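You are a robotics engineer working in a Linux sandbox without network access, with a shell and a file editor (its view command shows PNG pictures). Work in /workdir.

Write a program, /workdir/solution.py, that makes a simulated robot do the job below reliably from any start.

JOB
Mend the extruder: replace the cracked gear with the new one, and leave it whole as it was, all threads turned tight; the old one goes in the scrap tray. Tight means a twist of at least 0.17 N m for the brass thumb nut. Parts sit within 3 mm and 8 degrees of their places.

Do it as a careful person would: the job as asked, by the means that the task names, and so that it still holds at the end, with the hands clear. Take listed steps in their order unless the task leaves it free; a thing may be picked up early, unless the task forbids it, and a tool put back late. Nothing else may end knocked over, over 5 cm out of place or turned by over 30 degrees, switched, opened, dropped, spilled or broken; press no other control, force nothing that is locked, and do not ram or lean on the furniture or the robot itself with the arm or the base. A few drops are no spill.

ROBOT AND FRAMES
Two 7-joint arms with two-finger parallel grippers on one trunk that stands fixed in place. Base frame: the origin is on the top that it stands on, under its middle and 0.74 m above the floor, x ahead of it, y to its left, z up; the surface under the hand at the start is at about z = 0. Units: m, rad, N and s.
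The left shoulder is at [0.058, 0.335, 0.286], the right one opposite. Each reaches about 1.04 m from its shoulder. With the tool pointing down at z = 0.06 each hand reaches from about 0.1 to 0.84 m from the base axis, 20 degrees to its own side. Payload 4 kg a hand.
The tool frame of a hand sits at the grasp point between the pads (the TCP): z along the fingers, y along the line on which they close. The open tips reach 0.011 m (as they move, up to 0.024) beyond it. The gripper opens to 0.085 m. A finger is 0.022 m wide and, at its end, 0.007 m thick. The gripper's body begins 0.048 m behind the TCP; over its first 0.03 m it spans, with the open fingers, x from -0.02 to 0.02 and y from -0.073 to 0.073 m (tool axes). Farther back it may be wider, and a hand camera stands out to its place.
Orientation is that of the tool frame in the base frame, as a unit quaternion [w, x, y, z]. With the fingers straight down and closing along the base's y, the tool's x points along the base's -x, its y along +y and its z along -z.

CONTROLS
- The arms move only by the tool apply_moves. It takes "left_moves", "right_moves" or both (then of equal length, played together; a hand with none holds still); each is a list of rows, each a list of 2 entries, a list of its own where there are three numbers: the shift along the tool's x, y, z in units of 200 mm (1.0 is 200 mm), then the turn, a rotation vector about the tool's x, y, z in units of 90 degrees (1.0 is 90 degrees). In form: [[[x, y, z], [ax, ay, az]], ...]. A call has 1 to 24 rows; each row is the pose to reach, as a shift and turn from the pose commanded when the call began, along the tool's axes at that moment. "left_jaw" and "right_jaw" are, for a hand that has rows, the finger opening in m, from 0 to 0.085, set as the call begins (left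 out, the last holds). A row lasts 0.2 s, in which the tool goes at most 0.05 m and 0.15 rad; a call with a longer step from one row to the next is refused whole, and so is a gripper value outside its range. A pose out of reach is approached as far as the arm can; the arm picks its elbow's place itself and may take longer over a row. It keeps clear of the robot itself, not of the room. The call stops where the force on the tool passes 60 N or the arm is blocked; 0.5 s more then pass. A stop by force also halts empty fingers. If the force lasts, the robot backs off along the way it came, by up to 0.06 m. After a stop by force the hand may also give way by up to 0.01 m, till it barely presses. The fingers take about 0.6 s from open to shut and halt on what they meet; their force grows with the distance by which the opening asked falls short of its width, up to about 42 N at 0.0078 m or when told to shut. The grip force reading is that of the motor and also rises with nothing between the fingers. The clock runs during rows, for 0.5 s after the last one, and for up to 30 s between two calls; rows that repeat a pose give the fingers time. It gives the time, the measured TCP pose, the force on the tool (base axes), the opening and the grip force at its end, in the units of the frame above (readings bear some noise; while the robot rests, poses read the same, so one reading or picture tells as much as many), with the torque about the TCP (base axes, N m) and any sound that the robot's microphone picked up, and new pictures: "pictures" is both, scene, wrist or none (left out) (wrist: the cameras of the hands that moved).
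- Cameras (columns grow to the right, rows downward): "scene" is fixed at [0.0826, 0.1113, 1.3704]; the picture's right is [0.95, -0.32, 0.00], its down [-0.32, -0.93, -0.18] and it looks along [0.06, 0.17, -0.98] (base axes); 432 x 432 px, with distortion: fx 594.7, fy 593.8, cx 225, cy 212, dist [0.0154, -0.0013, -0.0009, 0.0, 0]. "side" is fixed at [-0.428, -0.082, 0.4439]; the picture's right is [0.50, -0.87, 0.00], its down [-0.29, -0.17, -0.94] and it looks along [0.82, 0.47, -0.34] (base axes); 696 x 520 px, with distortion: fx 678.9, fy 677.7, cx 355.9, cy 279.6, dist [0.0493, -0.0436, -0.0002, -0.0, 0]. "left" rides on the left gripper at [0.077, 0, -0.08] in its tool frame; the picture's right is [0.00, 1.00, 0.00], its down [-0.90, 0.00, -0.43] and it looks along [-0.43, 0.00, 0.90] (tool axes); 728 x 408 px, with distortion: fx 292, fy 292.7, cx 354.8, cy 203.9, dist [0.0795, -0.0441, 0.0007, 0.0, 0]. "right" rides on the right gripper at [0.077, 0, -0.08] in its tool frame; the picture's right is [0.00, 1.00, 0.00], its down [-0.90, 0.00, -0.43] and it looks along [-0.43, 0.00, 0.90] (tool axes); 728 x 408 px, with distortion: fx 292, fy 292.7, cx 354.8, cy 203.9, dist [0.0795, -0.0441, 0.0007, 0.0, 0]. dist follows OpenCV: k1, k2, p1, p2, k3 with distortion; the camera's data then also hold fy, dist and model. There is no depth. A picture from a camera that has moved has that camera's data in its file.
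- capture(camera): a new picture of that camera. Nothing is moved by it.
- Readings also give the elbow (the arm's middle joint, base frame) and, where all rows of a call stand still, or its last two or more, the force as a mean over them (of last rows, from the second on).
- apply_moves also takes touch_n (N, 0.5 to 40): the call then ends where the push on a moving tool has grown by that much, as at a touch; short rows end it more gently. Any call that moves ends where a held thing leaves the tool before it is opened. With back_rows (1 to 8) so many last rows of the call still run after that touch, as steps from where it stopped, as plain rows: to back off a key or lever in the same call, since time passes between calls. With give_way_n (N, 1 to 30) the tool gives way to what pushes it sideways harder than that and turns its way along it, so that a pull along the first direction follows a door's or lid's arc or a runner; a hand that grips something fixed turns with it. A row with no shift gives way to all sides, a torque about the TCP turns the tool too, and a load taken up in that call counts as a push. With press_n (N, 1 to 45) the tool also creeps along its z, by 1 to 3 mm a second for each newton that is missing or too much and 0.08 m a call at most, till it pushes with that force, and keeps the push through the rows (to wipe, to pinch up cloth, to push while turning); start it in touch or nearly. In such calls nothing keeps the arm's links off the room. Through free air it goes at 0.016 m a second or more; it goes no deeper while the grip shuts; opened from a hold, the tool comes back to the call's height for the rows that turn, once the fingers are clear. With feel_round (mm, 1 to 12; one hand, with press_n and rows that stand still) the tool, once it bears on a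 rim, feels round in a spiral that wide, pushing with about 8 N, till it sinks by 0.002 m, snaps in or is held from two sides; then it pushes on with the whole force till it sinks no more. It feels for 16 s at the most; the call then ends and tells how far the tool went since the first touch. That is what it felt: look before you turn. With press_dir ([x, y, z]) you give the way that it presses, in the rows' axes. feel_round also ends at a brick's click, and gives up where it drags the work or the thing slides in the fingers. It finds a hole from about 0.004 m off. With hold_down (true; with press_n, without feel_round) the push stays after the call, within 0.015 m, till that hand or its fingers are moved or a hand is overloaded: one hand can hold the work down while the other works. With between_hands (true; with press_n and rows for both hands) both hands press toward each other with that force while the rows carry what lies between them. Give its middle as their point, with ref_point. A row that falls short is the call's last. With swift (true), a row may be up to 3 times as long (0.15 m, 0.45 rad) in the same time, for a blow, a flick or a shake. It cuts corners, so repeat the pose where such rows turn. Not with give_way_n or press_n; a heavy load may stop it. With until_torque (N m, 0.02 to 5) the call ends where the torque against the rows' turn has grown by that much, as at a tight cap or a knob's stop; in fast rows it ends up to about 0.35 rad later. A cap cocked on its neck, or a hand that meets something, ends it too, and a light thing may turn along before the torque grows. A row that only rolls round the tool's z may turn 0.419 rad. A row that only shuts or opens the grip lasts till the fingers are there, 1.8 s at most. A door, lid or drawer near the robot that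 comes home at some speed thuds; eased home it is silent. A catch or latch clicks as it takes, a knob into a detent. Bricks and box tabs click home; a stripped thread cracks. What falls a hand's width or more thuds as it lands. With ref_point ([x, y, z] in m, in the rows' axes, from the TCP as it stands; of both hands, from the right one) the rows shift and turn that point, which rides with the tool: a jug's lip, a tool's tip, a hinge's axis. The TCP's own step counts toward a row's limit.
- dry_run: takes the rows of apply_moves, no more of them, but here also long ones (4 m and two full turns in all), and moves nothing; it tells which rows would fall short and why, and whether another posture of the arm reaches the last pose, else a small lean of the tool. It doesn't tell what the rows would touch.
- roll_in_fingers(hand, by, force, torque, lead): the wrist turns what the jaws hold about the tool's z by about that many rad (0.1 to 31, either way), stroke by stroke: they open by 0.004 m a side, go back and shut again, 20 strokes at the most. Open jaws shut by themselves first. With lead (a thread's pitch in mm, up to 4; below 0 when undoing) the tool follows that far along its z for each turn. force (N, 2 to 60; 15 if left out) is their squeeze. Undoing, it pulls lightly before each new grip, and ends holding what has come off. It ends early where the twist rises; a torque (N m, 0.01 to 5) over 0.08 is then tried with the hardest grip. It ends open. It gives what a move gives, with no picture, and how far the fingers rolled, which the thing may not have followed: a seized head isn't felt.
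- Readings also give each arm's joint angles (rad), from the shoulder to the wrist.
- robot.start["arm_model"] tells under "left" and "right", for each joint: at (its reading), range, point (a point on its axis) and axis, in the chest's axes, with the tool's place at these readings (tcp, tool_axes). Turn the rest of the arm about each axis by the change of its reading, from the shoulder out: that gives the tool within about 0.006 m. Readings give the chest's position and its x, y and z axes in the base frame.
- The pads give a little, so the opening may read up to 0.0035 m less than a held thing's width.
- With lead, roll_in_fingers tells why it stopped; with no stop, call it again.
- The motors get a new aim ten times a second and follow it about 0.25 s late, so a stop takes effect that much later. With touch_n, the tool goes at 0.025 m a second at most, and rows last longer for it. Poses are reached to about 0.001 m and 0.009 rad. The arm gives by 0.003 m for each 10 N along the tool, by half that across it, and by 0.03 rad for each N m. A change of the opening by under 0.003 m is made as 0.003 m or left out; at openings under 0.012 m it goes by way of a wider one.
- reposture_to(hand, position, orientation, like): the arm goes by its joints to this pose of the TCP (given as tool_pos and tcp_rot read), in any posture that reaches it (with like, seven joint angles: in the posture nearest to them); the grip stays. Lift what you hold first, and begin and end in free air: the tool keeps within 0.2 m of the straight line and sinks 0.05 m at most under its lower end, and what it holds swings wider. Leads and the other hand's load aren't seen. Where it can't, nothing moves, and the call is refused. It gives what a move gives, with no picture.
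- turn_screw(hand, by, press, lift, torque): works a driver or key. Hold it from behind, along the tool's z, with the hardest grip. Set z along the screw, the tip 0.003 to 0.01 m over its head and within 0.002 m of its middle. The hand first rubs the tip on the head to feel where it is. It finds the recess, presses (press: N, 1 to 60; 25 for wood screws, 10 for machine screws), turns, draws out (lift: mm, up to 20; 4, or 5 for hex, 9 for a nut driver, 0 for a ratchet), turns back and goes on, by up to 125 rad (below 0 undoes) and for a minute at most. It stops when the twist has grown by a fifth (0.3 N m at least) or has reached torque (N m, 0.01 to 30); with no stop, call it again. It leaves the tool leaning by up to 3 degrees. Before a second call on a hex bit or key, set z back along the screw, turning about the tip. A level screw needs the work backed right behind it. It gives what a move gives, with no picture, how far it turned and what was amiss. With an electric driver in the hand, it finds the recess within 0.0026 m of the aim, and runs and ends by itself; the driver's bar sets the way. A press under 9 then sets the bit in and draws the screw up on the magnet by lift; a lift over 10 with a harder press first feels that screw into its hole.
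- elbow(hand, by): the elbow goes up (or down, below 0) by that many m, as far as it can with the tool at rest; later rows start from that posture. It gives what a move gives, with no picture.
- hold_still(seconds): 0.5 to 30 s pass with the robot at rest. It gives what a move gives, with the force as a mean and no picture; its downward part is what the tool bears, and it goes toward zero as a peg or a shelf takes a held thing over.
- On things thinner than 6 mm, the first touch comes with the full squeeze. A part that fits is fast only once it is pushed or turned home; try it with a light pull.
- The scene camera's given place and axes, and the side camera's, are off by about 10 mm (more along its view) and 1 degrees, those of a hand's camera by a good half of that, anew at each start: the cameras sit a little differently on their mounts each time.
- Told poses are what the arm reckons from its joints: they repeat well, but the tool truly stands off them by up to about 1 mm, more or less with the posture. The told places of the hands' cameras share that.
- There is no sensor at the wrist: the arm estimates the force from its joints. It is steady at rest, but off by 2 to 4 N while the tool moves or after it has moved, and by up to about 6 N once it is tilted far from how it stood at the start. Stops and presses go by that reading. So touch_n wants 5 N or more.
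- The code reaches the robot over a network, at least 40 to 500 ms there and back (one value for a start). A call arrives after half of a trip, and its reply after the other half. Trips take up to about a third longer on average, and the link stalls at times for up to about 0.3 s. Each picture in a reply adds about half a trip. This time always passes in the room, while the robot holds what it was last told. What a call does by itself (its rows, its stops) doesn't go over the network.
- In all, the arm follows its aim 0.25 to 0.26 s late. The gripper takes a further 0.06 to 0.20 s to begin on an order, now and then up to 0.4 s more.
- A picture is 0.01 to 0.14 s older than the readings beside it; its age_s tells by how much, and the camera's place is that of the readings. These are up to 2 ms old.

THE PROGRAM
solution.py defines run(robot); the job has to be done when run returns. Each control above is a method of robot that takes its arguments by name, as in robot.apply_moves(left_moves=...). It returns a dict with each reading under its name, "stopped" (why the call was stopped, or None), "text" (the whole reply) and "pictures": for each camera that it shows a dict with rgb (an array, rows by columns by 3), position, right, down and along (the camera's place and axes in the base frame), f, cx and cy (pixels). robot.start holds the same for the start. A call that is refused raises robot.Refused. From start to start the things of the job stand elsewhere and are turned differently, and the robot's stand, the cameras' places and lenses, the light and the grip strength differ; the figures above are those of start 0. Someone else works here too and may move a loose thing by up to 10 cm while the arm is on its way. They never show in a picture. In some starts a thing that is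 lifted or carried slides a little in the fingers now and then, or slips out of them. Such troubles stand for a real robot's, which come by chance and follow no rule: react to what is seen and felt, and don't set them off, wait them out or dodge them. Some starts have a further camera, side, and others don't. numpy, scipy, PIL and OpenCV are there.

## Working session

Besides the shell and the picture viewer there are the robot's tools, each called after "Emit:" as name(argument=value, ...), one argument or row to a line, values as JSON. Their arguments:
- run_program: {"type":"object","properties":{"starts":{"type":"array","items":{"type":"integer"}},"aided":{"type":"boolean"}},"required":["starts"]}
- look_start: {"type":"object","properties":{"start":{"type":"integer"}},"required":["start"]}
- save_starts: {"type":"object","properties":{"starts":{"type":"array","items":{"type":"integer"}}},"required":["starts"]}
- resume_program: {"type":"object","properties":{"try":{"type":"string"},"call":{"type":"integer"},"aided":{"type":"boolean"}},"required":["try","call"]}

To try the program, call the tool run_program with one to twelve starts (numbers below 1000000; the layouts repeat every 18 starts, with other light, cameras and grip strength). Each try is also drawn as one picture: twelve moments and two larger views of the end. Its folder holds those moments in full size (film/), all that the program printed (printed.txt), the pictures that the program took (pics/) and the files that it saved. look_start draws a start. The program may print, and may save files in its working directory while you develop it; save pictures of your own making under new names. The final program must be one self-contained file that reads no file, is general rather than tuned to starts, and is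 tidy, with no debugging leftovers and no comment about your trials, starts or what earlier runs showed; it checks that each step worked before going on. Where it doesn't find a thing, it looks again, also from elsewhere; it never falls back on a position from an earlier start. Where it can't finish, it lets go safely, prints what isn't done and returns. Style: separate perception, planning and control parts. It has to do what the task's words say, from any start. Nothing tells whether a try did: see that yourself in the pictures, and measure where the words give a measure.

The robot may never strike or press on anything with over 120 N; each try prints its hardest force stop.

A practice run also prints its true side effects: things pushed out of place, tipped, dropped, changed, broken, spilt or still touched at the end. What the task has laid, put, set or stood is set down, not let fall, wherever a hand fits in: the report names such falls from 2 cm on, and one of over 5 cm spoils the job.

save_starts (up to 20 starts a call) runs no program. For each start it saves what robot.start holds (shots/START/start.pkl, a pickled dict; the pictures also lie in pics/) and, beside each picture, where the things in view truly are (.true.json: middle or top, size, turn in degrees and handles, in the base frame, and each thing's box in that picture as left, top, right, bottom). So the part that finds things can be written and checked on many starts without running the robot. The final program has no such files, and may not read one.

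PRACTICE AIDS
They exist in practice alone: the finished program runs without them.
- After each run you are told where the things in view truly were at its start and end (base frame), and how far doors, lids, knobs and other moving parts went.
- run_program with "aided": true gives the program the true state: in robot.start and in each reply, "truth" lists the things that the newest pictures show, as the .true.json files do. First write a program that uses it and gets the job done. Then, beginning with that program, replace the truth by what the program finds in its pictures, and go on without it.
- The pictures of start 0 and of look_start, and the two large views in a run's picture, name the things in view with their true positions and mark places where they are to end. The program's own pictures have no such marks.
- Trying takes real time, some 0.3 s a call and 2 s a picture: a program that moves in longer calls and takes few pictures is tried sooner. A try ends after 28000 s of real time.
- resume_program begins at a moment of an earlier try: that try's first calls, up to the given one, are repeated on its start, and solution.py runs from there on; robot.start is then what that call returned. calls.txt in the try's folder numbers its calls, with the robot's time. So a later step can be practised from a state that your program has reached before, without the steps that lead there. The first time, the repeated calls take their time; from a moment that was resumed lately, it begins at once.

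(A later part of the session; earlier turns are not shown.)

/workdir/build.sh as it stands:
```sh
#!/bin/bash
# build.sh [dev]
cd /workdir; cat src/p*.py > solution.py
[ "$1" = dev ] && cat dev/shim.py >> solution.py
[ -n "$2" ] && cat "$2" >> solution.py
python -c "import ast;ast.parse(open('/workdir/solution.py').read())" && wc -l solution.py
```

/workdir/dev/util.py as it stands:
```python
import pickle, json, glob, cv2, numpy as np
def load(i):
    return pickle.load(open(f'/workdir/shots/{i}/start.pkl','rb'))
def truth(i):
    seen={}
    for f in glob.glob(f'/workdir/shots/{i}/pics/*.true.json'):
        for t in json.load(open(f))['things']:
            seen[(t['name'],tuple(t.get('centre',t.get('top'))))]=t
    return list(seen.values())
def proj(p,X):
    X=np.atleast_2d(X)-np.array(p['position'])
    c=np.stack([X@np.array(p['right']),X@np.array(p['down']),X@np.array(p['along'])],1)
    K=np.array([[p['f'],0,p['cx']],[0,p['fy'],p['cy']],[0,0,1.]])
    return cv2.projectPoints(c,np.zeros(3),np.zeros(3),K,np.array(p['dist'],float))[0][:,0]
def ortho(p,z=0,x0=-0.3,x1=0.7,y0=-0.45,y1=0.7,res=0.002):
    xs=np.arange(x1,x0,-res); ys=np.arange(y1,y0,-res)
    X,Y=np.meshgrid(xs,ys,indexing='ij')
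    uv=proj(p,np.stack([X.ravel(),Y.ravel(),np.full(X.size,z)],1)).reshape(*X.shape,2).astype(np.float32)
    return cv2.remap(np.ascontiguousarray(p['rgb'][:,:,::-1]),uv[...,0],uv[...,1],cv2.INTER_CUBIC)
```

```bash
cd /workdir && cat src/p6_bench.py
```

```text
# =============================================================================
# Control: handling parts
# =============================================================================

BENCH_MIDDLE = np.array([0.2, 0.15, 0.0])
BENCH_REACH = 0.7
SHOVE = 0.13
"""How far from its last known place a loose thing is looked for."""


class Workbench:
    """Finds, fetches and puts down parts with either arm."""

    def __init__(self, robot):
        self.link = Link(robot)
        self.arms = {side: Arm(self.link, side) for side in ("left", "right")}
        self.planner = Planner({side: arm.shoulder for side, arm in self.arms.items()})
        self.overhead = Camera()
        self.overviews = []
        self.extruder = None

    # ---- looking ----

    def add(self, part, frame):
        self.planner.things.append(Thing(part, frame))
        return self.planner.things[-1]

    def standing(self):
        return [thing for thing in self.planner.things if thing.in_the_way]

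    def overview(self):
        view = View(self.link.picture("scene"), self.overhead)
        if self.overhead.wood is None:
            self.overhead.learn_colours(view)
        self.overviews = self.overviews[-3:] + [view]
        return view

    def remap(self):
        self.planner.space = Space()
        for view in self.overviews:
            self.planner.space.absorb(view, self.standing())

    def elsewhere(self, part, thing=None):
        """Places that hold something other than this part."""
        places = [(np.array(start) * [1, 1, 0], radius + 0.02) for start, _, radius in self.planner.body]
        return places + [(other.frame.origin, 0.8 * min(other.part.size[:2]) / 2) for other in self.standing()
                         if other is not thing and other.part is part]

    def spot_from_above(self, views, part, thing=None):
        found = best_of(search(view, part, BENCH_MIDDLE, BENCH_REACH, avoid=self.elsewhere(part, thing)) for view in views)
        return found.frame if found.score > part.doubt else None

    def spot(self, view, thing, reaches=(0.035, SHOVE)):
        """Looks for a thing on the table about its last known place."""
        for reach in reaches:
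            found = locate(view, thing.part, thing.frame.origin * [1, 1, 0], reach, avoid=self.elsewhere(thing.part, thing))
            if found:
                return found
        return None

    def look_at(self, arm, target, height, ahead=0.015):
        leans = LEANS if arm.load is None else [arm.stance[4]]
        stances, costs = self.ready(arm).vantages(arm.side, target, height, arm.balls(), ahead, leans)
        self.travel_to_any(arm, stances[np.argsort(costs + 0.1 * np.abs(stances[:, 3] - arm.stance[3]))])
        return arm.look()

    def nearest_arm(self, point, calibrated=False):
        """The arm that can best hover over a point."""
        def cost(arm):
            costs = self.planner.vantages(arm.side, point, 0.15, hand_balls(WIDE_OPEN))[1]
            return (costs[0] if len(costs) else BARRED) - arm.camera.calibrated * (2 * BARRED if calibrated else 1)
        self.unhindered()
        return min(self.arms.values(), key=cost)

    def circle(self, arm, plan):
        """Yields views from several sides.

        Each entry of the plan is a target, a height over it, and how far round the hand is to be, from 0 to 1."""
        sense = None
        for target, height, share in plan:
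            stances, costs = self.ready(arm).vantages(arm.side, target, height, arm.balls())
            if not len(costs):
                continue
            fair = costs < costs[0] + 1
            low, high = stances[fair, 3].min(), stances[fair, 3].max()
            middle, half = (low + high) / 2, min(high - low, 190 * DEGREE) / 2
            sense = sense or (1 if arm.stance[3] > middle else -1)
            wanted = middle + sense * half * (1 - 2 * share)
            try:
                self.travel_to_any(arm, stances[np.argsort(costs + np.abs(stances[:, 3] - wanted))])
            except Blocked:
                continue
            yield arm.look()

    def lookouts(self, thing):
        """Yields views in which to look for a lost thing, each with the middle and the reach of what it shows.

        They are from over its last place, then from above the whole bench, then from round about."""
        last = thing.frame.origin * [1, 1, 0]
        for view in self.circle(self.nearest_arm(last), [(last, 0.2, 0), (last, 0.2, 1)]):
            yield view, last, 0.25
        for arm in self.arms.values():
            self.retire(arm)
        yield self.overview(), BENCH_MIDDLE, BENCH_REACH
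        for place in last + ring(0.22, 0, 6)[:, :3]:
            for view in self.circle(self.nearest_arm(place), [(place, 0.2, 0.5)]):
                yield view, place, 0.25

    def hunt(self, thing):
        """Looks for a thing that stands on the table but not where it was; returns whether it has been found."""
        for view, centre, reach in self.lookouts(thing):
            found = search(view, thing.part, centre, reach, avoid=self.elsewhere(thing.part, thing))
            if found.score > 1.3 * thing.part.doubt:
                thing.frame = found.frame
                return True
        return False

    def leads(self, view, part, centre, reach, avoid):
        """Yields where a view may show a fallen part, likeliest first, each as places along one line of sight."""
        glimpses = [glimpse(view, part, centre, reach, True, avoid),
                    glimpse(view, part, self.extruder.frame.origin + PLATE_TOP * UP, 0.11, False, avoid)]
        glimpses[1].score *= 0.7
        for found in sorted(glimpses, key=lambda found: -found.score):
            if found.score > 0.1:
                eye, point = view.eye.origin, found.frame.outward(part.middle)
                avoid.append((point, part.radius))
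                places = [eye + (point - eye) * (eye[2] - z) / (eye[2] - point[2]) for z in (0.015, 0.045, 0.075, 0.1)]
                yield places[:1] + [place for place in places[1:] if self.extruder.distance(place) < 0.05]

    def track_down(self, thing):
        """The pose of a part that has fallen, however it lies."""
        part, avoid, doubtful = thing.part, [], []

        def without_twin(view):
            for other in self.standing():
                if other is not thing and other.part.solids is part.solids:
                    view.paint(view.clear, other.corners(), 0)
            return view

        for lookout, centre, reach in self.lookouts(thing):
            for places in self.leads(without_twin(lookout), part, centre, reach, avoid):
                target = np.mean(places, 0)
                plan = [(target, max(0.13 - target[2], 0.1), share) for share in (0, 0.5, 1)]
                views = [without_twin(view) for view in self.circle(self.nearest_arm(target, calibrated=True), plan)]
                if len(views) > 1:
                    doubtful.append(find_posture(views, part, places))
                    if doubtful[-1].score > 0.42:
                        return doubtful[-1].frame
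        if doubtful and best_of(doubtful).score > 0.25:
            return best_of(doubtful).frame
        raise Trouble(f"the {part.name} is nowhere to be seen")

    def calibrate_on(self, arm, thing, view, sighting):
        """Views a thing from several more sides, to learn where it is and how the hand's camera sits.

        Returns the views if that has worked."""
        calibration = Calibration(arm.camera, thing.part)
        calibration.add(view, sighting)
        plan = ((0, 0.13, 0), (0.05, 0.06, 0), (-0.05, 0.06, 0), (0, 0.08, 0.5), (-0.05, 0.06, 1), (0.05, 0.06, 1))
        for view in self.circle(arm, [(thing.frame.outward([x, 0, thing.part.size[2]]), *rest) for x, *rest in plan]):
            calibration.add(view, self.spot(view, thing, (0.035,)))
            thing.frame = calibration.frame
        if not calibration.finish():
            return []
        thing.frame = calibration.frame
        return calibration.views

    # ---- moving ----

    def ready(self, arm):
        """Gets the other arm out of this one's way, and returns the planner, up to date."""
        for other in self.arms.values():
            if other is not arm:
                self.retire(other)
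        self.planner.limbs = {side: each.limbs() for side, each in self.arms.items()}
        return self.planner

    def unhindered(self):
        """The planner, for steps before which the other arm will be out of the way."""
        self.planner.limbs = {side: [] for side in self.arms}
        return self.planner

    def retire(self, arm):
        if np.linalg.norm(arm.stance[:3] - arm.rest[:3]) > 0.01:
            self.planner.limbs = {side: each.limbs() for side, each in self.arms.items()}
            rest = arm.rest.copy()
            rest[3] += np.clip(arm.stance[3] - rest[3], -np.pi, 0)
            self.take_route(arm, rest)

    def take_route(self, arm, end, jaw=None, then=()):
        balls = arm.balls(max(jaw or 0, arm.opening))
        misses = []
        for route, track in self.planner.routes(arm.side, arm.stance, end, balls):
            if any(passes(track, miss) for miss in misses):
                continue
            misses.append(arm.first_miss([*route, *then]))
            if misses[-1] is None:
                arm.go(route, jaw)
                return
            if len(misses) > 8 or any(passes(between(end, stance, 0.01, 0.1), misses[-1]) for stance in then):
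                break
        raise Blocked(f"the {arm.side} hand has no way there")

    def travel(self, arm, end, jaw=None, then=()):
        """Takes a hand to a stance, if it can go on from there through the stances in `then`."""
        self.ready(arm)
        self.take_route(arm, end, jaw, then)

    def travel_to_any(self, arm, ends):
        for end in [*ends[:1], *ends[2:30:9]]:
            try:
                return self.travel(arm, end)
            except Blocked:
                continue
        raise Blocked(f"the {arm.side} hand has no way there")

    # ---- taking and putting ----

    def grips(self, part, places, **choices):
        grips = self.unhindered().grips(part, places, **choices)
        return sorted(grips, key=lambda grip: grip.cost + (not self.arms[grip.side].camera.calibrated))

    def hover(self, thing, grips):
        """Brings a hand over a thing with the first of the grips that it can reach."""
        for grip in grips[:4]:
            arm = self.arms[grip.side]
            low = grip_stance(thing.part, thing.frame.origin, grip.yaws[0], grip.lean)
            try:
                self.travel(arm, raised(low, HOVER), thing.part.width + FINGER_ROOM, then=[low])
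            except Blocked:
                continue
            return arm, grip
        raise Blocked(f"no hand reaches the {thing.part.name}")

    def grasp(self, arm, thing, grip):
        """Comes down on an upright thing and shuts the fingers; returns whether they hold it."""
        part, yaw = thing.part, grip.yaws[0]
        if part.long:
            yaw += wrap(thing.frame.yaw - yaw, np.pi)
        low = grip_stance(part, thing.frame.origin, yaw, grip.lean)
        arm.go([raised(low, part.size[2] - part.tip_height + 0.015)])
        if not arm.close_on(low, part.width):
            return False
        arm.take_measured(thing)
        return True

    def fetch(self, thing, choose):
        """Lifts a loose thing off the table with the best of the grips that `choose` gives for where it lies."""
        misses = 0
        for _ in range(10):
            grips = choose()
            if not grips:
                return None, None
            arm, grip = self.hover(thing, grips)
            view = arm.look()
            found = self.spot(view, thing)
            if found is None:
                misses += 1
                if misses > 1 or not self.hunt(thing):
                    self.recover(thing)
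                continue
            before, thing.frame = thing.frame, Frame.upright(found.frame.origin * [1, 1, 0], found.frame.yaw)
            turned = thing.part.long and abs(wrap(thing.frame.yaw - before.yaw)) > 8 * DEGREE
            if not arm.camera.calibrated:
                self.calibrate_on(arm, thing, view, found)
            elif level_distance(before.origin, thing.frame.origin) < 0.012 and not turned and self.grasp(arm, thing, grip):
                arm.go([raised(arm.stance, LIFT)])
                return arm, grip
        raise Trouble(f"the {thing.part.name} could not be picked up")

    def set_down(self, arm, place, yaw, lean):
        """Lowers the held part onto a place and lets go; returns False if it finds no footing there."""
        thing = arm.load
        low = laying_stance(thing.part, arm.in_hand, arm.opening, place, yaw, lean)
        self.travel(arm, raised(low, LIFT), then=[low, raised(low, HOVER)])
        if not 0 < arm.descend(raised(low, -0.008)) < 0.024:
            arm.go([raised(low, LIFT)])
            return False
        arm.release()
        thing.frame = thing.frame.shifted((place[2] - thing.part.lowest(thing.frame)) * UP)
        backed = arm.stance - np.r_[0.04 * thing.part.long * arm.frame.axes[:, 2], 0, 0]
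        arm.go([backed, raised(backed, low[2] + HOVER - backed[2])])
        return True

    def lay_aside(self, arm, holds, near=None, shun=()):
        """Puts the held part on a bare place that suits this hold and the next; returns whether there was one."""
        thing, tried = arm.load, list(shun)
        near = self.extruder.frame.origin if near is None else near
        while arm.load and len(tried) < len(shun) + 5:
            found = self.unhindered().parking(thing, holds, near, arm.stance[3], tried)
            if found is None:
                break
            frame, yaw = found
            tried.append(frame.origin)
            try:
                self.set_down(arm, frame.origin, yaw, holds[0].lean)
            except Blocked:
                continue
        return arm.load is None

    def park(self, arm, next_holds=(), near=None, shun=()):
        """Stands the held part on the table, if it can be at a place that suits the holds that come next."""
        hold = arm.hold_at(np.clip(level_lean(arm.in_hand), -35 * DEGREE, 35 * DEGREE))
        if not (self.lay_aside(arm, [hold, *next_holds], near, shun) or self.lay_aside(arm, [hold], near)
                or self.lay_aside(arm, [arm.hold_at(0.0)], near)):
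            raise Trouble(f"there is no place to put the {arm.load.part.name} down")

    def fetch_for(self, thing, place, spare_lean, **choices):
        """Lifts a loose thing with a grip that serves at `place` too.

        If none does, or only one that leans over `spare_lean` more than needed there, it moves the thing nearer first."""
        ideals = self.grips(thing.part, [place], **choices)
        if not ideals:
            raise Trouble(f"no hand reaches the place for the {thing.part.name}")
        ideal = ideals[0]

        def suited():
            return [grip for grip in self.grips(thing.part, [(thing.frame, [thing]), place], **choices)
                    if abs(grip.lean) <= abs(ideal.lean) + spare_lean and grip.cost < ideal.cost + 6]

        for _ in range(3):
            arm, grip = self.fetch(thing, suited)
            if arm:
                return arm, grip
            arm, _ = self.fetch(thing, lambda: self.grips(thing.part, [(thing.frame, [thing])]))
            if not arm:
                break
            lead = ideal.yaws[0] - place[0].yaw if thing.part.long else None
            self.park(arm, [Hold(ideal.side, ideal.lean, lead)], place[0].origin)
        raise Trouble(f"no hand can bring the {thing.part.name} to its place")

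    # ---- after a fall ----

    def recover(self, thing, seat=None):
        """Finds a fallen part and stands it on the table, unless it has landed on `seat`; returns whether it has."""
        failed = []
        for _ in range(12):
            try:
                self.empty_hands(thing)
                frame = thing.frame = self.track_down(thing)
                thing.in_the_way = True
                if frame.tilt < 14 * DEGREE:
                    if seat and (np.abs(frame.origin - seat.origin) < [0.003, 0.003, 0.005]).all():
                        thing.frame = seat if thing.part.long else Frame.upright(seat.origin, frame.yaw)
                        return True
                    apart = all(other.distance(frame.origin) > 0.005 for other in self.standing() if other is not thing)
                    if apart and frame.origin[2] < 0.004:
                        thing.frame = Frame.upright(frame.origin * [1, 1, 0], frame.yaw)
                        return False
                arm = self.pinch(thing, failed)
                if arm:
                    failed = []
                    self.turn_up(arm)
            except (Dropped, Blocked):
                continue
        raise Trouble(f"the {thing.part.name} could not be stood up again")

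    def empty_hands(self, thing):
        """Puts a part down that is still between the fingers after it has slipped."""
        for arm in self.arms.values():
            if arm.fumbled:
                arm.fumbled = False
                arm.set_jaw(SHUT)
                if arm.opening > 0.005:
                    arm.take(thing, arm.in_hand)
                if not arm.ease_up(0.02) and arm.load:
                    arm.release()
                    arm.go([raised(arm.stance, 0.03)])
            if arm.load:
                self.park(arm)

    def pinch(self, thing, failed):
        """Lifts a part that lies anyhow; returns the arm that holds it, or None. Stances tried are added to `failed`."""
        options, width = self.unhindered().pinches(thing, failed)
        if not options:
            raise Trouble(f"no hand reaches the {thing.part.name}")
        for side, low in [*options[:1], *options[1:20:3]]:
            arm = self.arms[side]
            failed.append(low)
            try:
                self.travel(arm, raised(low, HOVER), width + FINGER_ROOM, then=[low])
            except Blocked:
                continue
            if not arm.close_on(low, width, slack=0.004):
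                break
            arm.take(thing, arm.frame.relate(thing.frame))
            if arm.ease_up(HOVER):
                return arm
            arm.release()
            arm.go([raised(low, HOVER)])
            break
        return None

    def turn_up(self, arm):
        """Lets go of a part at a lean from which it falls upright, or from its head onto its side.

        If no lean does that, it is laid where a hand can take it at a steeper one."""
        part, level, now = arm.load.part, level_lean(arm.in_hand), arm.stance[4]
        on_its_head = arm.frame.carry(arm.in_hand).tilt > 160 * DEGREE
        for most in np.array([45, 35, 55, 60, 25, 10]) * DEGREE:
            lean = np.clip(level, -most, min(most, STEEP_LEANS[-1]))
            if abs(lean - level) < (106 * DEGREE if on_its_head else part.topple):
                if self.lay_aside(arm, [arm.hold_at(lean)]):
                    return
        hold = Hold(arm.side, now, yaw_lead(arm.in_hand, now))
        topward = hold.lead + np.pi * (level > now)
        for (lean, about), side in itertools.product(((45, 0), (-55, np.pi), (35, 0), (-45, np.pi)), self.arms):
            if self.lay_aside(arm, [hold, Hold(side, lean * DEGREE, topward + about)]):
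                return
        if not self.lay_aside(arm, [arm.hold_at(np.clip(level, -TIPPED, TIPPED))]):
            self.park(arm)
```

```bash
cd /workdir && cat src/p7_job.py
```

```text
# =============================================================================
# Control: turning a nut
# =============================================================================

MOST_TWIST = 0.55
"""The twist, in N m, at which tightening ends even if the pads do not slide."""
LIGHT_GRIP = NUT.width - 0.002
PULL = 0.003


class Winder:
    """Turns a nut on its stud, stroke by stroke. `base` follows the middle of the nut's underside."""

    def __init__(self, arm, stroke, base):
        self.arm, self.stroke, self.base = arm, stroke, base
        self.thread = 0.0

    @property
    def width(self):
        return self.stroke.high - self.stroke.low

    @property
    def middle(self):
        return (self.stroke.low + self.stroke.high) / 2

    def stance(self, yaw, rise=0.0):
        return grip_stance(NUT, self.base + rise * UP, yaw, self.stroke.lean)

    def arc(self, start, end, rise=0.0, step=None):
        """The stances that take the fingers round the nut from one yaw to another."""
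        count = int(abs(end - start) / (step or (0.14 if abs(self.stroke.lean) > DEGREE else 0.4))) + 1
        return [self.stance(start + share * (end - start), share * rise) for share in np.arange(1, count + 1) / count]

    def try_out(self):
        """Narrows the stroke to what the arm can do, with a margin; returns whether enough is left."""
        margin, middle = 5 * DEGREE, self.middle
        ends = [self.stroke.low - margin, self.stroke.high + margin]
        for k, lift in itertools.product((0, 1), (0, 0.018)):
            stances = raised(np.array([self.stance(middle), *self.arc(middle, ends[k], step=5 * DEGREE)]), lift)
            short = self.arm.first_shortfall(stances)
            ends[k] = stances[-1 if short is None else max(short - 1, 0), 3]
        self.stroke.low, self.stroke.high = ends[0] + margin, ends[1] - margin
        return self.width > 1.5 * FLUTE

    def come_down(self):
        for _ in range(3):
            if self.arm.descend(self.stance(self.middle)) < 0.002:
                return
            self.arm.go([self.stance(self.middle, 0.02)])
        raise Trouble("the fingers do not get round the nut")

    def play(self, stances, jaw, **options):
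        """Plays a stroke. If the arm does not get to its end, later ones are shorter."""
        stopped = self.arm.move(stances, jaw, **options) or ""
        reached = self.arm.stance[3]
        if not stopped and stances[-1][3] > reached + 3 * DEGREE:
            self.stroke.high = reached - 2 * DEGREE
        if not stopped and stances[-1][3] < reached - 3 * DEGREE:
            self.stroke.low = reached + 2 * DEGREE
        if "passed its limit" in stopped or self.width < FLUTE:
            raise Blocked("the fingers could not go round the nut")
        return stopped

    def swing(self, yaw):
        """Lets go of the nut and turns the open fingers round it."""
        here = self.arm.aim[3]
        self.play([self.stance(here)] * 3 + self.arc(here, yaw), NUT.width + FINGER_ROOM, strained=True)
        end = self.stance(np.clip(yaw, self.stroke.low, self.stroke.high))
        if not self.arm.is_at(end, 0.002):
            self.arm.go([end])

    def wind(self, sense, jaw, pull=False):
        """One stroke: off if `sense` is 1, on if it is -1. Returns whether the nut then follows a light pull."""
        self.swing(self.stroke.low if sense > 0 else self.stroke.high)
        start, end = (self.stroke.low, self.stroke.high)[::sense]
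        rise = np.clip(self.base[2] + PITCH * (end - start) / FULL_TURN, NUT_TIGHT, NUT_LOOSE + 0.001) - self.base[2]
        stances = [self.stance(start)] * 3 + self.arc(start, end, rise) + [self.stance(end, rise + PULL)] * 2 * pull
        self.play(stances, jaw)
        if not self.arm.holds(NUT.width):
            self.arm.fumbled = True
            raise Dropped("the nut is not between the fingers")
        self.base = self.base + rise * UP
        return pull and stances[-1][2] - self.arm.stance[2] < PULL / 2

    def unscrew(self, nut):
        """Turns the nut till it comes off, and lifts it clear. The first time, that tells its thread's length."""
        arm, turned = self.arm, 0.0
        self.come_down()
        while turned < 12 * FULL_TURN:
            turned += self.width
            if not self.wind(1, SHUT, pull=bool(turned + self.thread > 3 * FULL_TURN)):
                continue
            nut.frame = Frame.upright(self.base + PULL * UP)
            arm.take_measured(nut)
            known, self.thread = self.thread, self.thread or turned
            if arm.ease_up(0.009):
                arm.move(raised(np.array(self.arc(self.stroke.high, self.middle)), 0.012))
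                arm.go([raised(arm.stance, 0.02)])
                return arm
            self.thread = known
            arm.release()
        raise Trouble("the nut does not come off")

    def catch(self):
        """Turns the loose nut till its thread holds against a pull; returns how far that surely has gone."""
        turned = 0.0
        for _ in range(int(6 * FULL_TURN / self.width)):
            turned += self.width
            if self.wind(-1, LIGHT_GRIP, pull=bool(turned > FULL_TURN)):
                self.base, turned = np.r_[self.base[:2], NUT_LOOSE], FULL_TURN / 2
            elif turned > FULL_TURN:
                return turned
        raise Trouble("the nut does not catch on its thread")

    def screw_on(self):
        self.come_down()
        turned, stalls = self.catch(), 0
        while stalls < 2:
            if turned > self.thread + 4 * FULL_TURN:
                raise Trouble("the nut does not get tight")
            if not stalls:
                turned += self.width
                self.wind(-1, LIGHT_GRIP)
            if turned >= self.thread:
                stalls = stalls + 1 if self.tighten() else 0
        self.swing(self.middle)
        self.arm.go([raised(self.arm.stance, 0.03)])

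    def tighten(self):
        """Turns the nut on by a flute and a half with the hardest grip, and returns whether it has stalled.

        These pads slide round the nut only at about 0.4 N m, so one that is seen to stand still is tight."""
        arm, start = self.arm, self.middle + 0.75 * FLUTE
        self.swing(start)
        before = arm.look()
        arm.set_jaw(SHUT)
        stances = self.arc(start, start - 1.5 * FLUTE, step=5 * DEGREE)
        stopped = self.play(stances, None, strained=True, until_torque=MOST_TWIST)
        gripped = arm.holds(NUT.width)
        arm.set_jaw(NUT.width + FINGER_ROOM, strained=True)
        self.swing(start)
        return gripped and (stillness(before, arm.look(), self.base) > 0.5 or "torque" in stopped)


# =============================================================================
# Control: the repair
# =============================================================================

class Repair(Workbench):
    def __init__(self, robot):
        super().__init__(robot)
        self.worker = self.tray = self.new_gear = self.old_gear = self.bridge = None
        self.nuts, self.winders = [], {}

    def steps(self):
        return [("finding the parts", self.survey),
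                ("taking the first nut off", lambda: self.take_nut_off(0)),
                ("taking the second nut off", lambda: self.take_nut_off(1)),
                ("taking the bridge off", self.take_bridge_off),
                ("scrapping the cracked gear", self.scrap_old_gear),
                ("fitting the new gear", self.fit_new_gear),
                ("fitting the bridge", self.fit_bridge),
                ("tightening the second nut", lambda: self.put_nut_on(1)),
                ("tightening the first nut", lambda: self.put_nut_on(0))]

    def seat(self, x, z):
        return self.extruder.frame.nudged([x, 0, z, 0, 0, 0])

    def assembly(self):
        """The extruder and the parts that are on it."""
        return [thing for thing in self.standing() if thing is self.extruder or thing.frame.origin[2] > 0.03]

    # ---- finding the parts ----

    def survey(self):
        for arm in self.arms.values():
            arm.go([arm.rest])
        self.extruder = self.discover(EXTRUDER)
        for arm in self.arms.values():
            away = arm.shoulder - self.extruder.frame.origin
            if np.hypot(*away[:2]) < 0.35:
                arm.rest[:2] = (arm.shoulder + 0.48 * heading(np.clip(bearing(away), -np.pi / 2, np.pi / 2)))[:2]
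        self.remap()
        arm = self.worker = self.nearest_arm(self.extruder.frame.origin)
        for _ in range(3):
            self.ready(arm)
            self.overview()
            view = self.look_at(arm, self.extruder.frame.origin, ABOVE_ALL)
            found = self.spot(view, self.extruder, (0.1,))
            if found is None:
                self.hunt(self.extruder)
                continue
            self.extruder.frame = Frame.upright(found.frame.origin * [1, 1, 0], found.frame.yaw)
            self.overview()
            self.align_overhead()
            views = self.calibrate_on(arm, self.extruder, view, found)
            if views:
                break
        else:
            raise Trouble("the extruder could not be measured")
        self.align_overhead()
        self.new_gear = self.discover(NEW_GEAR)
        self.tray = self.discover(TRAY)
        self.remap()
        for view in views:
            self.planner.space.absorb(view, self.standing())
        self.nuts = [self.add(NUT, self.seat(x, NUT_TIGHT)) for x in STUD_X]
        self.bridge = self.add(BRIDGE, self.seat(0, PLATE_TOP))
        self.old_gear = self.add(OLD_GEAR, self.seat(SHAFT_X, GEAR_SEAT))

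    def discover(self, part):
        frame = self.spot_from_above(self.overviews[::-1] or [self.overview()], part)
        if frame is None:
            sought = Thing(part, Frame.upright(BENCH_MIDDLE))
            if not self.hunt(sought):
                raise Trouble(f"the {part.name} is nowhere to be seen")
            frame = sought.frame
        return self.add(part, frame)

    def align_overhead(self):
        """Shifts the scene camera so that it shows the extruder where the hand's camera has found it."""
        origin = self.extruder.frame.origin
        best = best_of(search(view, EXTRUDER, origin, 0.06) for view in self.overviews)
        if best.score > EXTRUDER.doubt:
            self.overhead.mount[:3] += self.overviews[0].told.axes.T @ (origin - best.frame.origin)
        self.remap()

    # ---- taking apart ----

    def take_off(self, thing, seat, lift, stow):
        """Lifts a part from its seat and stows it, again if it slips back. It ends standing on the table or in the tray."""
        for _ in range(6):
            try:
                arm = lift()
                if stow(arm) or self.spot(arm.look(), thing, (0.02,)):
                    return
            except Dropped:
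                pass
            if not self.recover(thing, seat):
                return
        raise Trouble(f"the {thing.part.name} keeps slipping back")

    def lift_off(self, thing, grips):
        """Takes a part off its pins and returns the arm that holds it."""
        seat = thing.frame.origin
        for _ in range(4):
            arm, grip = self.hover(thing, grips)
            if not thing.part.long:
                found = search(arm.look(), thing.part, seat, 0.003, on_table=False)
                thing.frame = Frame.upright(seat, found.frame.yaw)
            if not self.grasp(arm, thing, grip):
                continue
            top = raised(arm.stance, STUD_TOP + 0.015 - seat[2])
            if arm.ease_up(top[2] - arm.stance[2]):
                return arm
            arm.release()
            thing.frame = Frame.upright(seat, thing.frame.yaw)
            arm.go([top])
        raise Trouble(f"the {thing.part.name} does not come off")

    def reach_nut(self, index, z):
        """Brings the hand over a nut on its stud, and returns the winder for it."""
        arm, base = self.worker, self.seat(STUD_X[index], z).origin
        known = [self.winders[index]] if index in self.winders else []
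        strokes = [] if known else self.unhindered().strokes(arm.side, base, self.assembly())[:6]
        for winder in known + [Winder(arm, stroke, base) for stroke in strokes]:
            winder.base = base
            low = winder.stance(winder.middle)
            try:
                self.travel(arm, raised(low, 0.03), NUT.width + FINGER_ROOM, then=[low])
            except Blocked:
                continue
            if known or winder.try_out():
                self.winders[index] = winder
                return winder
        raise Trouble("no hand has room to turn the nut")

    def bridge_grips(self):
        return self.grips(BRIDGE, [(self.bridge.frame, self.assembly())], sides=[self.worker.side])

    def bridge_berth(self):
        """Points along the best place to put the bridge down, which the nuts are to leave free."""
        for grip in self.bridge_grips()[:1]:
            hold = Hold(grip.side, grip.lean, grip.yaws[0] - self.bridge.frame.yaw)
            found = self.planner.parking(self.bridge, [hold], self.extruder.frame.origin, grip.yaws[0])
            if found:
                return list(found[0].outward([(x, 0, 0) for x in (-0.05, 0, 0.05)]))
        return []

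    def take_nut_off(self, index):
        nut, berth = self.nuts[index], self.bridge_berth()
        self.take_off(nut, self.seat(STUD_X[index], NUT_LOOSE),
                      lambda: self.reach_nut(index, nut.frame.origin[2]).unscrew(nut), lambda arm: self.park(arm, shun=berth))

    def take_bridge_off(self):
        self.take_off(self.bridge, self.bridge.frame, lambda: self.lift_off(self.bridge, self.bridge_grips()), self.park)

    def scrap_old_gear(self):
        gear, sides = self.old_gear, [self.worker.side]
        seat = (gear.frame, self.assembly())
        plain = self.grips(gear.part, [seat], sides=sides)
        direct = [grip for grip in self.grips(gear.part, [seat, self.tray_floor()], sides=sides)
                  if grip.cost < plain[0].cost + 4]

        def pass_on(arm):
            holds = [Hold(grip.side, grip.lean) for grip in self.grips(gear.part, [self.tray_floor()])[:1]]
            self.park(arm, holds, (self.extruder.frame.origin + self.tray.frame.origin) / 2)

        self.take_off(gear, gear.frame, lambda: self.lift_off(gear, direct or plain), self.put_in_tray if direct else pass_on)
        for _ in range(6):
            if self.in_tray(gear.frame):
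                return
            try:
                arm, _ = self.fetch_for(gear, self.tray_floor(), np.pi)
                if self.put_in_tray(arm):
                    return
            except Dropped:
                pass
            self.recover(gear)
        raise Trouble("the cracked gear is not in the tray")

    def tray_floor(self):
        return self.tray.frame.shifted(TRAY_FLOOR * UP), [self.tray, self.old_gear]

    def in_tray(self, frame):
        return bool((np.abs(self.tray.frame.inward(frame.origin)[:2]) < 0.035).all())

    def see_tray(self, arm):
        """Measures the tray's place anew; returns the view."""
        for _ in range(3):
            view = self.look_at(arm, self.tray.frame.origin, 0.2, ahead=0.03)
            if arm.load:
                view.paint(view.clear, Thing(arm.load.part, arm.frame.carry(arm.in_hand)).corners(0.003), 0)
            found = search(view, TRAY, self.tray.frame.origin, SHOVE, avoid=self.elsewhere(TRAY, self.tray))
            if found.score < 0.5:
                self.hunt(self.tray)
                continue
            before, self.tray.frame = self.tray.frame, fit(view, TRAY, found.frame, spans=(8, 5, 3, 2)).frame
            if level_distance(before.origin, found.frame.origin) < 0.04:
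                return view
        raise Trouble("the scrap tray could not be measured")

    def put_in_tray(self, arm):
        """Stands the cracked gear in the tray, or else on the table; returns whether it is then seen in the tray."""
        gear, lean = self.old_gear, arm.stance[4]
        try:
            self.see_tray(arm)
            floor, ignore = self.tray_floor()
            yaws = self.planner.yaws(arm.side, floor.origin)
            costs = self.planner.visit_cost(arm.side, grip_stance(GEAR, floor.origin, yaws, lean), GEAR.width, ignore)
            self.set_down(arm, floor.origin, yaws[np.argmin(costs + 0.1 * np.abs(yaws - arm.stance[3]))], lean)
        except Blocked:
            pass
        if arm.load:
            self.park(arm, near=self.tray.frame.origin)
            return False
        found = search(self.see_tray(arm), GEAR, self.tray_floor()[0].origin, 0.04, on_table=False)
        gear.frame = found.frame
        return found.score > GEAR.doubt and self.in_tray(found.frame)

    # ---- putting together ----

    def put_on(self, thing, seat, mouth, sink, yaw=None, leans=LEANS):
        """Brings a loose part onto its pins, whose tops are at `mouth`; `sink` works it down if it stops short."""
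        depth = mouth - seat.origin[2]
        clear = max(depth + 0.012, EXTRUDER.size[2] + 0.015 - seat.origin[2])
        for attempt in range(8):
            try:
                arm, grip = self.fetch_for(thing, (seat, self.assembly()), DEGREE, sides=[self.worker.side], leans=leans)

                def seated():
                    aim = grip.yaws[1] if yaw is None else yaw
                    if thing.part.long:
                        aim += wrap(seat.yaw + yaw_lead(arm.in_hand, grip.lean) - aim)
                    return placing_stance(arm.in_hand, seat.origin, aim)

                self.travel(arm, raised(seated(), clear), then=[seated()])
                if not arm.check_hold() and attempt % 3 < 2:
                    self.park(arm)
                    continue
                low = seated()
                arm.go([raised(low, depth + 0.006)])
                arm.descend(raised(low, -0.004))
                if not sink(arm, lambda: arm.stance[2] - low[2]) and arm.ease_up(low[2] + clear - arm.stance[2]):
                    self.park(arm)
                    continue
                arm.release()
                arm.go([raised(low, 0.03)])
                thing.frame = Frame.upright(seat.origin, thing.frame.yaw)
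                if sits_at(arm.look(), thing.part, thing.frame):
                    return
            except (Dropped, Blocked):
                pass
            if self.recover(thing, seat):
                return
        raise Trouble(f"the {thing.part.name} does not go on")

    @staticmethod
    def feel_down(arm, gap, enough=0.0018):
        for radius in (3, 5):
            if gap() > enough:
                arm.press([arm.stance] * 2, 8, feel_round=radius)
        return gap() <= enough

    def mesh(self, arm, gap):
        """Feels the gear onto its shaft, then turns it by a tooth or so, till it drops in beside the pinion."""
        if not self.feel_down(arm, gap, 0.012):
            return False
        sense = 1 if arm.stance[3] < self.planner.facing(arm.side, arm.stance) else -1
        for _ in range(7):
            if gap() < 0.0018:
                return True
            base = arm.frame.carry(arm.in_hand).origin
            turns = (1, 2, 3, 3, 3) if gap() > 0.007 else (0, 0, 0, 0, 0)
            arm.press([placing_stance(arm.in_hand, base, arm.stance[3] + sense * k * DEGREE) for k in turns], 5)
        return gap() < 0.0018

    def fit_new_gear(self):
        self.put_on(self.new_gear, self.seat(SHAFT_X, GEAR_SEAT), SHAFT_TOP, self.mesh)

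    def fit_bridge(self):
        self.put_on(self.bridge, self.seat(0, PLATE_TOP), STUD_TOP, self.feel_down)

    def put_nut_on(self, index):
        nut, winder, seat = self.nuts[index], self.winders[index], self.seat(STUD_X[index], NUT_LOOSE)
        on_stud = False
        for _ in range(3):
            if not on_stud:
                self.put_on(nut, seat, STUD_TOP, self.feel_down, winder.middle, [winder.stroke.lean])
            try:
                self.reach_nut(index, NUT_LOOSE).screw_on()
            except Dropped:
                on_stud = self.recover(nut, seat)
                continue
            nut.frame = self.seat(STUD_X[index], NUT_TIGHT)
            return
        raise Trouble("the nut does not stay on its stud")

    # ---- ending ----

    def stand_down(self):
        """Sets down whatever is held, and takes the hands away."""
        for arm in self.arms.values():
            try:
                if arm.load:
                    self.park(arm)
                elif arm.stance[2] < 0.125:
                    arm.set_jaw(max(arm.opening, NUT.width + FINGER_ROOM))
                    arm.go([raised(arm.stance, 0.03)])
                self.retire(arm)
            except Trouble as trouble:
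                print(f"The {arm.side} hand stays where it is: {trouble}.")


def run(robot):
    repair = Repair(robot)
    steps = repair.steps()
    for done, (name, step) in enumerate(steps):
        try:
            step()
        except Trouble as trouble:
            print(f"Stopped while {name}: {trouble}.")
            print("Not done: " + ", ".join(name for name, _ in steps[done:]) + ".")
            break
        print(f"Done: {name}.")
    repair.stand_down()
```

```bash
cd /workdir && ./build.sh dev && cat dev/lg.py && cat dev/see.py && cat dev/mod.py && df -h . | tail -1 && du -sh runs
```

```text
2357 solution.py
# lg.py RUN [from_call [to_call]] : compact log; 'q' as last arg = only notable lines
import sys,re
args=[a for a in sys.argv[1:] if a!='q']; quiet='q' in sys.argv
run=args[0]; lo=int(args[1]) if len(args)>1 else 0; hi=int(args[2]) if len(args)>2 else 1e9
n=0; winds=0; out=[]
import os
f='/workdir/runs/%s/log.txt'%run
for l in open(f if os.path.exists(f) else f.replace('log.txt','printed.txt')):
    l=l.rstrip(); m=re.match(r'#(\d+)',l)
    if m: n=int(m.group(1))
    if not lo<=n<=hi: continue
    if len(args)==1 and m and 'STOP' not in l and re.search(r' (un)?wind<',l): winds+=' wind<' in l; continue
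    if 'capture' in l or l.startswith('Done'): continue
    l=re.sub(r"\{'(left|right)_jaw': ([\d.]+)\}",r'j\2',l); l=re.sub(r' +',' ',l); l=l.replace("{'touch_n': 6} ",'').replace('(true tilt 0)','')
    if quiet:
        if m and not re.search(r'dry|press|feel|mesh|STOP(?! row \d+( \(left hand\))?: touch)|sound|heard',l): continue
        if re.match(r' search (?!scrap)',l) and 'reach 0.7' not in l: continue
        l=re.sub(r'\[[-\d. ]*\] (?=ERR|$)','',l)
        if not m and not l.startswith('==='): l='(%d)'%n+l
    if winds and (not quiet or l.startswith('===')): print('   ... %d winds'%winds); winds=0
    print(l[:200])
# see.py RUN N [N...] : crops of saved wrist views
import sys,pickle,cv2,numpy as np
run=sys.argv[1]; ims=[]
full='full' in sys.argv
for n in [a for a in sys.argv[2:] if a!='full']:
    d=pickle.load(open('/workdir/runs/%s/v%03d.pkl'%(run,int(n)),'rb')); im=np.asarray(d['picture']['rgb'])[:,:,::-1]
    im=im.copy() if full else cv2.resize(im[170:330,275:435],None,fx=3,fy=3,interpolation=cv2.INTER_CUBIC)
    cv2.putText(im,n,(5,20),0,.7,(0,0,255),2); ims.append(im)
cols=2 if full else 3
while len(ims)%cols: ims.append(np.zeros_like(ims[0]))
cv2.imwrite('/workdir/pics/m1.png',np.vstack([np.hstack(ims[i:i+cols]) for i in range(0,len(ims),cols)]))
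import glob,sys,types,pickle,json,time
sys.path.insert(0,'/workdir/dev')
from util import load,truth
src=''.join(open(f).read() for f in sorted(glob.glob('/workdir/src/p*.py')))
open('/tmp/sol_dev.py','w').write(src)
sys.path.insert(0,'/tmp'); sys.dont_write_bytecode=True
from sol_dev import *
import sol_dev
STARTS=[0,1,2,3,4,5,6,7,8,9,10,11,12,13,14,16,17]
def tr(i):
    T={}
    for t in truth(i):
        if t['name']=='tray': T.setdefault('scrap tray',dict(centre=t['top'],yaw=t['yaw']))
        else: T[t['name']]=t
    return T
CAM_IN_TOOL=Frame(np.array([0.077,0,-0.08]),np.array([[0,1,0],[-0.903,0,-0.429],[-0.429,0,0.903]]).T)
def hand_of(pic):
    axes=Rotation.from_matrix(np.array([pic['right'],pic['down'],pic['along']],float).T).as_matrix()
    return Frame(np.array(pic['position']),axes).carry(CAM_IN_TOOL.inverse())
def draw(view,items,scale=2,crop=None):
    im=cv2.resize(np.clip(view.rgb,0,255).astype(np.uint8)[:,:,::-1],None,fx=scale,fy=scale,interpolation=cv2.INTER_CUBIC)
    m=cv2.resize(view.clear,None,fx=scale,fy=scale,interpolation=cv2.INTER_NEAREST)
    cs,_=cv2.findContours(1-m,cv2.RETR_LIST,cv2.CHAIN_APPROX_SIMPLE); cv2.drawContours(im,cs,-1,(0,255,0),1)
    for part,frame in items:
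        for u in view.project(frame.outward(part.rims[:,:3])):
            cv2.circle(im,tuple(np.round((u+.5)*scale-.5).astype(int).tolist()),1,(255,0,0),-1)
    if crop: im=im[int(crop[1]*scale):int(crop[3]*scale),int(crop[0]*scale):int(crop[2]*scale)]
    return im
def sheet(ims,cols,name='m1'):
    ims=list(ims)
    while len(ims)%cols: ims.append(np.zeros_like(ims[0]))
    cv2.imwrite('/workdir/pics/%s.png'%name,np.vstack([np.hstack(ims[i:i+cols]) for i in range(0,len(ims),cols)]))
def saved(run,n):
    d=pickle.load(open('/workdir/runs/%s/v%03d.pkl'%(run,int(n)),'rb')); cam=Camera(); cam.mount=d['mount']; cam.wood=d['wood']; cam.calibrated=d['calibrated']
    v=View(d['picture'],cam,Frame(*d['hand']),d['opening']); return v,d
import gzip
np.set_printoptions(precision=4,suppress=True,linewidth=200)
def thaw(run,step):
    parts={p.name:p for p in (NUT,GEAR,NEW_GEAR,OLD_GEAR,BRIDGE,EXTRUDER,TRAY)}; made={}
    def go(f):
        if f[0]=='part': return parts[f[1]]
        if f[0]=='ref': return made[f[1]]
        if f[0]=='obj':
            cls=getattr(sol_dev,f[1]); o=made[f[2]]=cls() if cls is Space else object.__new__(cls)
            for k,v in f[3].items(): o.__dict__[k]=go(v)
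            return o
        if f[0]=='list': return [go(v) for v in f[1]]
        if f[0]=='dict': return {k:go(v) for k,v in f[1].items()}
        return f[1]
    return go(pickle.load(gzip.open('/workdir/runs/%s/state%d.gz'%(run,step))))
def wire(view,part,frame,size=200):
    c=view.project(frame.outward(part.middle)); h=int(part.radius*1.7/view.pixel_size(frame.origin))+4; k=size/(2*h)
    M=np.float32([[k,0,size/2-k*c[0]],[0,k,size/2-k*c[1]]]); im=cv2.warpAffine(np.clip(view.rgb,0,255).astype(np.uint8)[:,:,::-1],M,(size,size),flags=cv2.INTER_CUBIC)
    hh=frame.inward(view.eye.origin)[2]
    for s in part.solids:
        for pts,col in ((s.corners,(255,0,0)),(s.mouths[int(hh>s.top)].reshape(-1,3),(0,0,255))):
            for u in view.project(frame.outward(pts)): cv2.circle(im,tuple(np.round((u-c)*k+size/2).astype(int).tolist()),1,col,-1)
    return im
/dev/vda        252G  3.8G   78G   5% /
2.3G	runs
```

Emit:
run_program(
  starts=[1,16,4,13],
  aided=true,
)

```text
start 1: the program ran to its end; ended at 764 s after 394 calls; force stops 0; side effects: none; picture: runs/025_start1/film.png
truly, at the start (base frame, m): gear middle [0.224, 0.301, 0.013], turned 129.0 degrees; idler bridge middle [0.043, 0.148, 0.055], turned -129.0 degrees; brass thumb nut middle [0.078, 0.192, 0.078], turned -129.0 degrees; brass thumb nut middle [0.007, 0.105, 0.078], turned -129.0 degrees; cracked gear middle [0.038, 0.142, 0.052], turned -129.0 degrees; tray top [0.239, 0.458, 0.004], turned 11.0 degrees; leaflet middle [0.399, 0.039, 0.133], turned -124.0 degrees; scrap tray middle [0.239, 0.458, 0.015], turned 11.0 degrees; orange filament spool middle [0.762, 0.467, 0.032], turned 166.0 degrees
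truly, at the end (base frame, m): gear middle [0.037, 0.142, 0.052], turned 133.0 degrees; idler bridge middle [0.042, 0.148, 0.055], turned -129.0 degrees; brass thumb nut middle [0.078, 0.192, 0.078], turned -75.0 degrees; brass thumb nut middle [0.007, 0.105, 0.079], turned -57.0 degrees; cracked gear middle [0.241, 0.457, 0.017], turned 170.0 degrees; tray top [0.239, 0.458, 0.004], turned 11.0 degrees; leaflet middle [0.411, 0.029, 0.133], turned -123.0 degrees
(279) TROUBLE Dropped the thumb nut slipped out of the fingers
(394) real 1212 s, cpu 41 s, calls 394, pictures 61

start 16: the program ran to its end; ended at 469 s after 263 calls; force stops 0; side effects: none; picture: runs/025_start16/film.png
truly, at the start (base frame, m): gear middle [0.286, 0.322, 0.013], turned -24.0 degrees; idler bridge middle [0.082, 0.17, 0.055], turned -134.0 degrees; brass thumb nut middle [0.121, 0.21, 0.078], turned -134.0 degrees; brass thumb nut middle [0.042, 0.13, 0.078], turned -134.0 degrees; cracked gear middle [0.076, 0.164, 0.052], turned -134.0 degrees; tray top [0.298, 0.477, 0.004], turned -50.0 degrees; leaflet middle [0.436, 0.014, 0.133], turned -140.0 degrees; scrap tray middle [0.298, 0.477, 0.015], turned -50.0 degrees
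truly, at the end (base frame, m): gear middle [0.076, 0.165, 0.052], turned -37.0 degrees; idler bridge middle [0.182, 0.161, 0.017], turned -143.0 degrees; brass thumb nut middle [0.141, 0.05, 0.007], turned -57.0 degrees; brass thumb nut middle [0.202, 0.27, 0.007], turned -43.0 degrees; cracked gear middle [0.298, 0.475, 0.017], turned 150.0 degrees; tray top [0.298, 0.477, 0.004], turned -50.0 degrees; leaflet middle [0.436, 0.014, 0.133], turned -140.0 degrees
(179) TROUBLE Dropped the idler bridge slipped out of the fingers
(259) TROUBLE Trouble the idler bridge could not be picked up
Stopped while fitting the bridge: the idler bridge could not be picked up.
Not done: fitting the bridge, tightening the second nut, tightening the first nut.
(263) real 773 s, cpu 52 s, calls 263, pictures 41

start 4: the program ran to its end; ended at 807 s after 381 calls; force stops 0; side effects: none; picture: runs/025_start4/film.png
truly, at the start (base frame, m): gear middle [0.322, 0.285, 0.013], turned -19.0 degrees; idler bridge middle [0.105, 0.2, 0.055], turned -137.0 degrees; brass thumb nut middle [0.146, 0.238, 0.078], turned -137.0 degrees; brass thumb nut middle [0.065, 0.161, 0.078], turned -137.0 degrees; cracked gear middle [0.099, 0.194, 0.052], turned -137.0 degrees; tray top [0.205, 0.404, 0.004], turned 66.0 degrees; leaflet middle [0.475, 0.076, 0.133], turned -128.0 degrees; scrap tray middle [0.205, 0.404, 0.015], turned 66.0 degrees
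truly, at the end (base frame, m): gear middle [0.1, 0.194, 0.052], turned -40.0 degrees; idler bridge middle [0.106, 0.199, 0.055], turned -136.0 degrees; brass thumb nut middle [0.146, 0.238, 0.078], turned 66.0 degrees; brass thumb nut middle [0.065, 0.161, 0.079], turned -111.0 degrees; cracked gear middle [0.206, 0.401, 0.017], turned 140.0 degrees; tray top [0.205, 0.404, 0.004], turned 66.0 degrees; leaflet middle [0.475, 0.076, 0.133], turned -128.0 degrees
(381) TROUBLE Blocked the right hand was held up (stopped in row 12 (right hand): the arm was blocked (upper arm on something outside); the commanded 
The right hand stays where it is: the right hand was held up (stopped in row 12 (right hand): the arm was blocked (upper arm on something outside); the commanded pose is now the measured one).
(381) real 1241 s, cpu 32 s, calls 381, pictures 68

start 13: the program ran to its end; ended at 653 s after 325 calls; force stops 0; side effects: none; picture: runs/025_start13/film.png
truly, at the start (base frame, m): gear middle [0.278, 0.334, 0.013], turned 109.0 degrees; idler bridge middle [0.067, 0.166, 0.055], turned -133.0 degrees; brass thumb nut middle [0.105, 0.207, 0.078], turned -133.0 degrees; brass thumb nut middle [0.029, 0.125, 0.078], turned -133.0 degrees; cracked gear middle [0.062, 0.16, 0.052], turned -133.0 degrees; tray top [0.241, 0.474, 0.004], turned -36.0 degrees; leaflet middle [0.353, 0.138, 0.133], turned -132.0 degrees; scrap tray middle [0.241, 0.474, 0.015], turned -36.0 degrees
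truly, at the end (base frame, m): gear middle [0.062, 0.161, 0.052], turned 102.0 degrees; idler bridge middle [0.067, 0.167, 0.055], turned -133.0 degrees; brass thumb nut middle [0.105, 0.207, 0.078], turned 72.0 degrees; brass thumb nut middle [0.029, 0.125, 0.079], turned -71.0 degrees; cracked gear middle [0.253, 0.46, 0.017], turned 129.0 degrees; tray top [0.241, 0.474, 0.004], turned -36.0 degrees; leaflet middle [0.353, 0.138, 0.133], turned -132.0 degrees
(325) real 1066 s, cpu 24 s, calls 325, pictures 46
```

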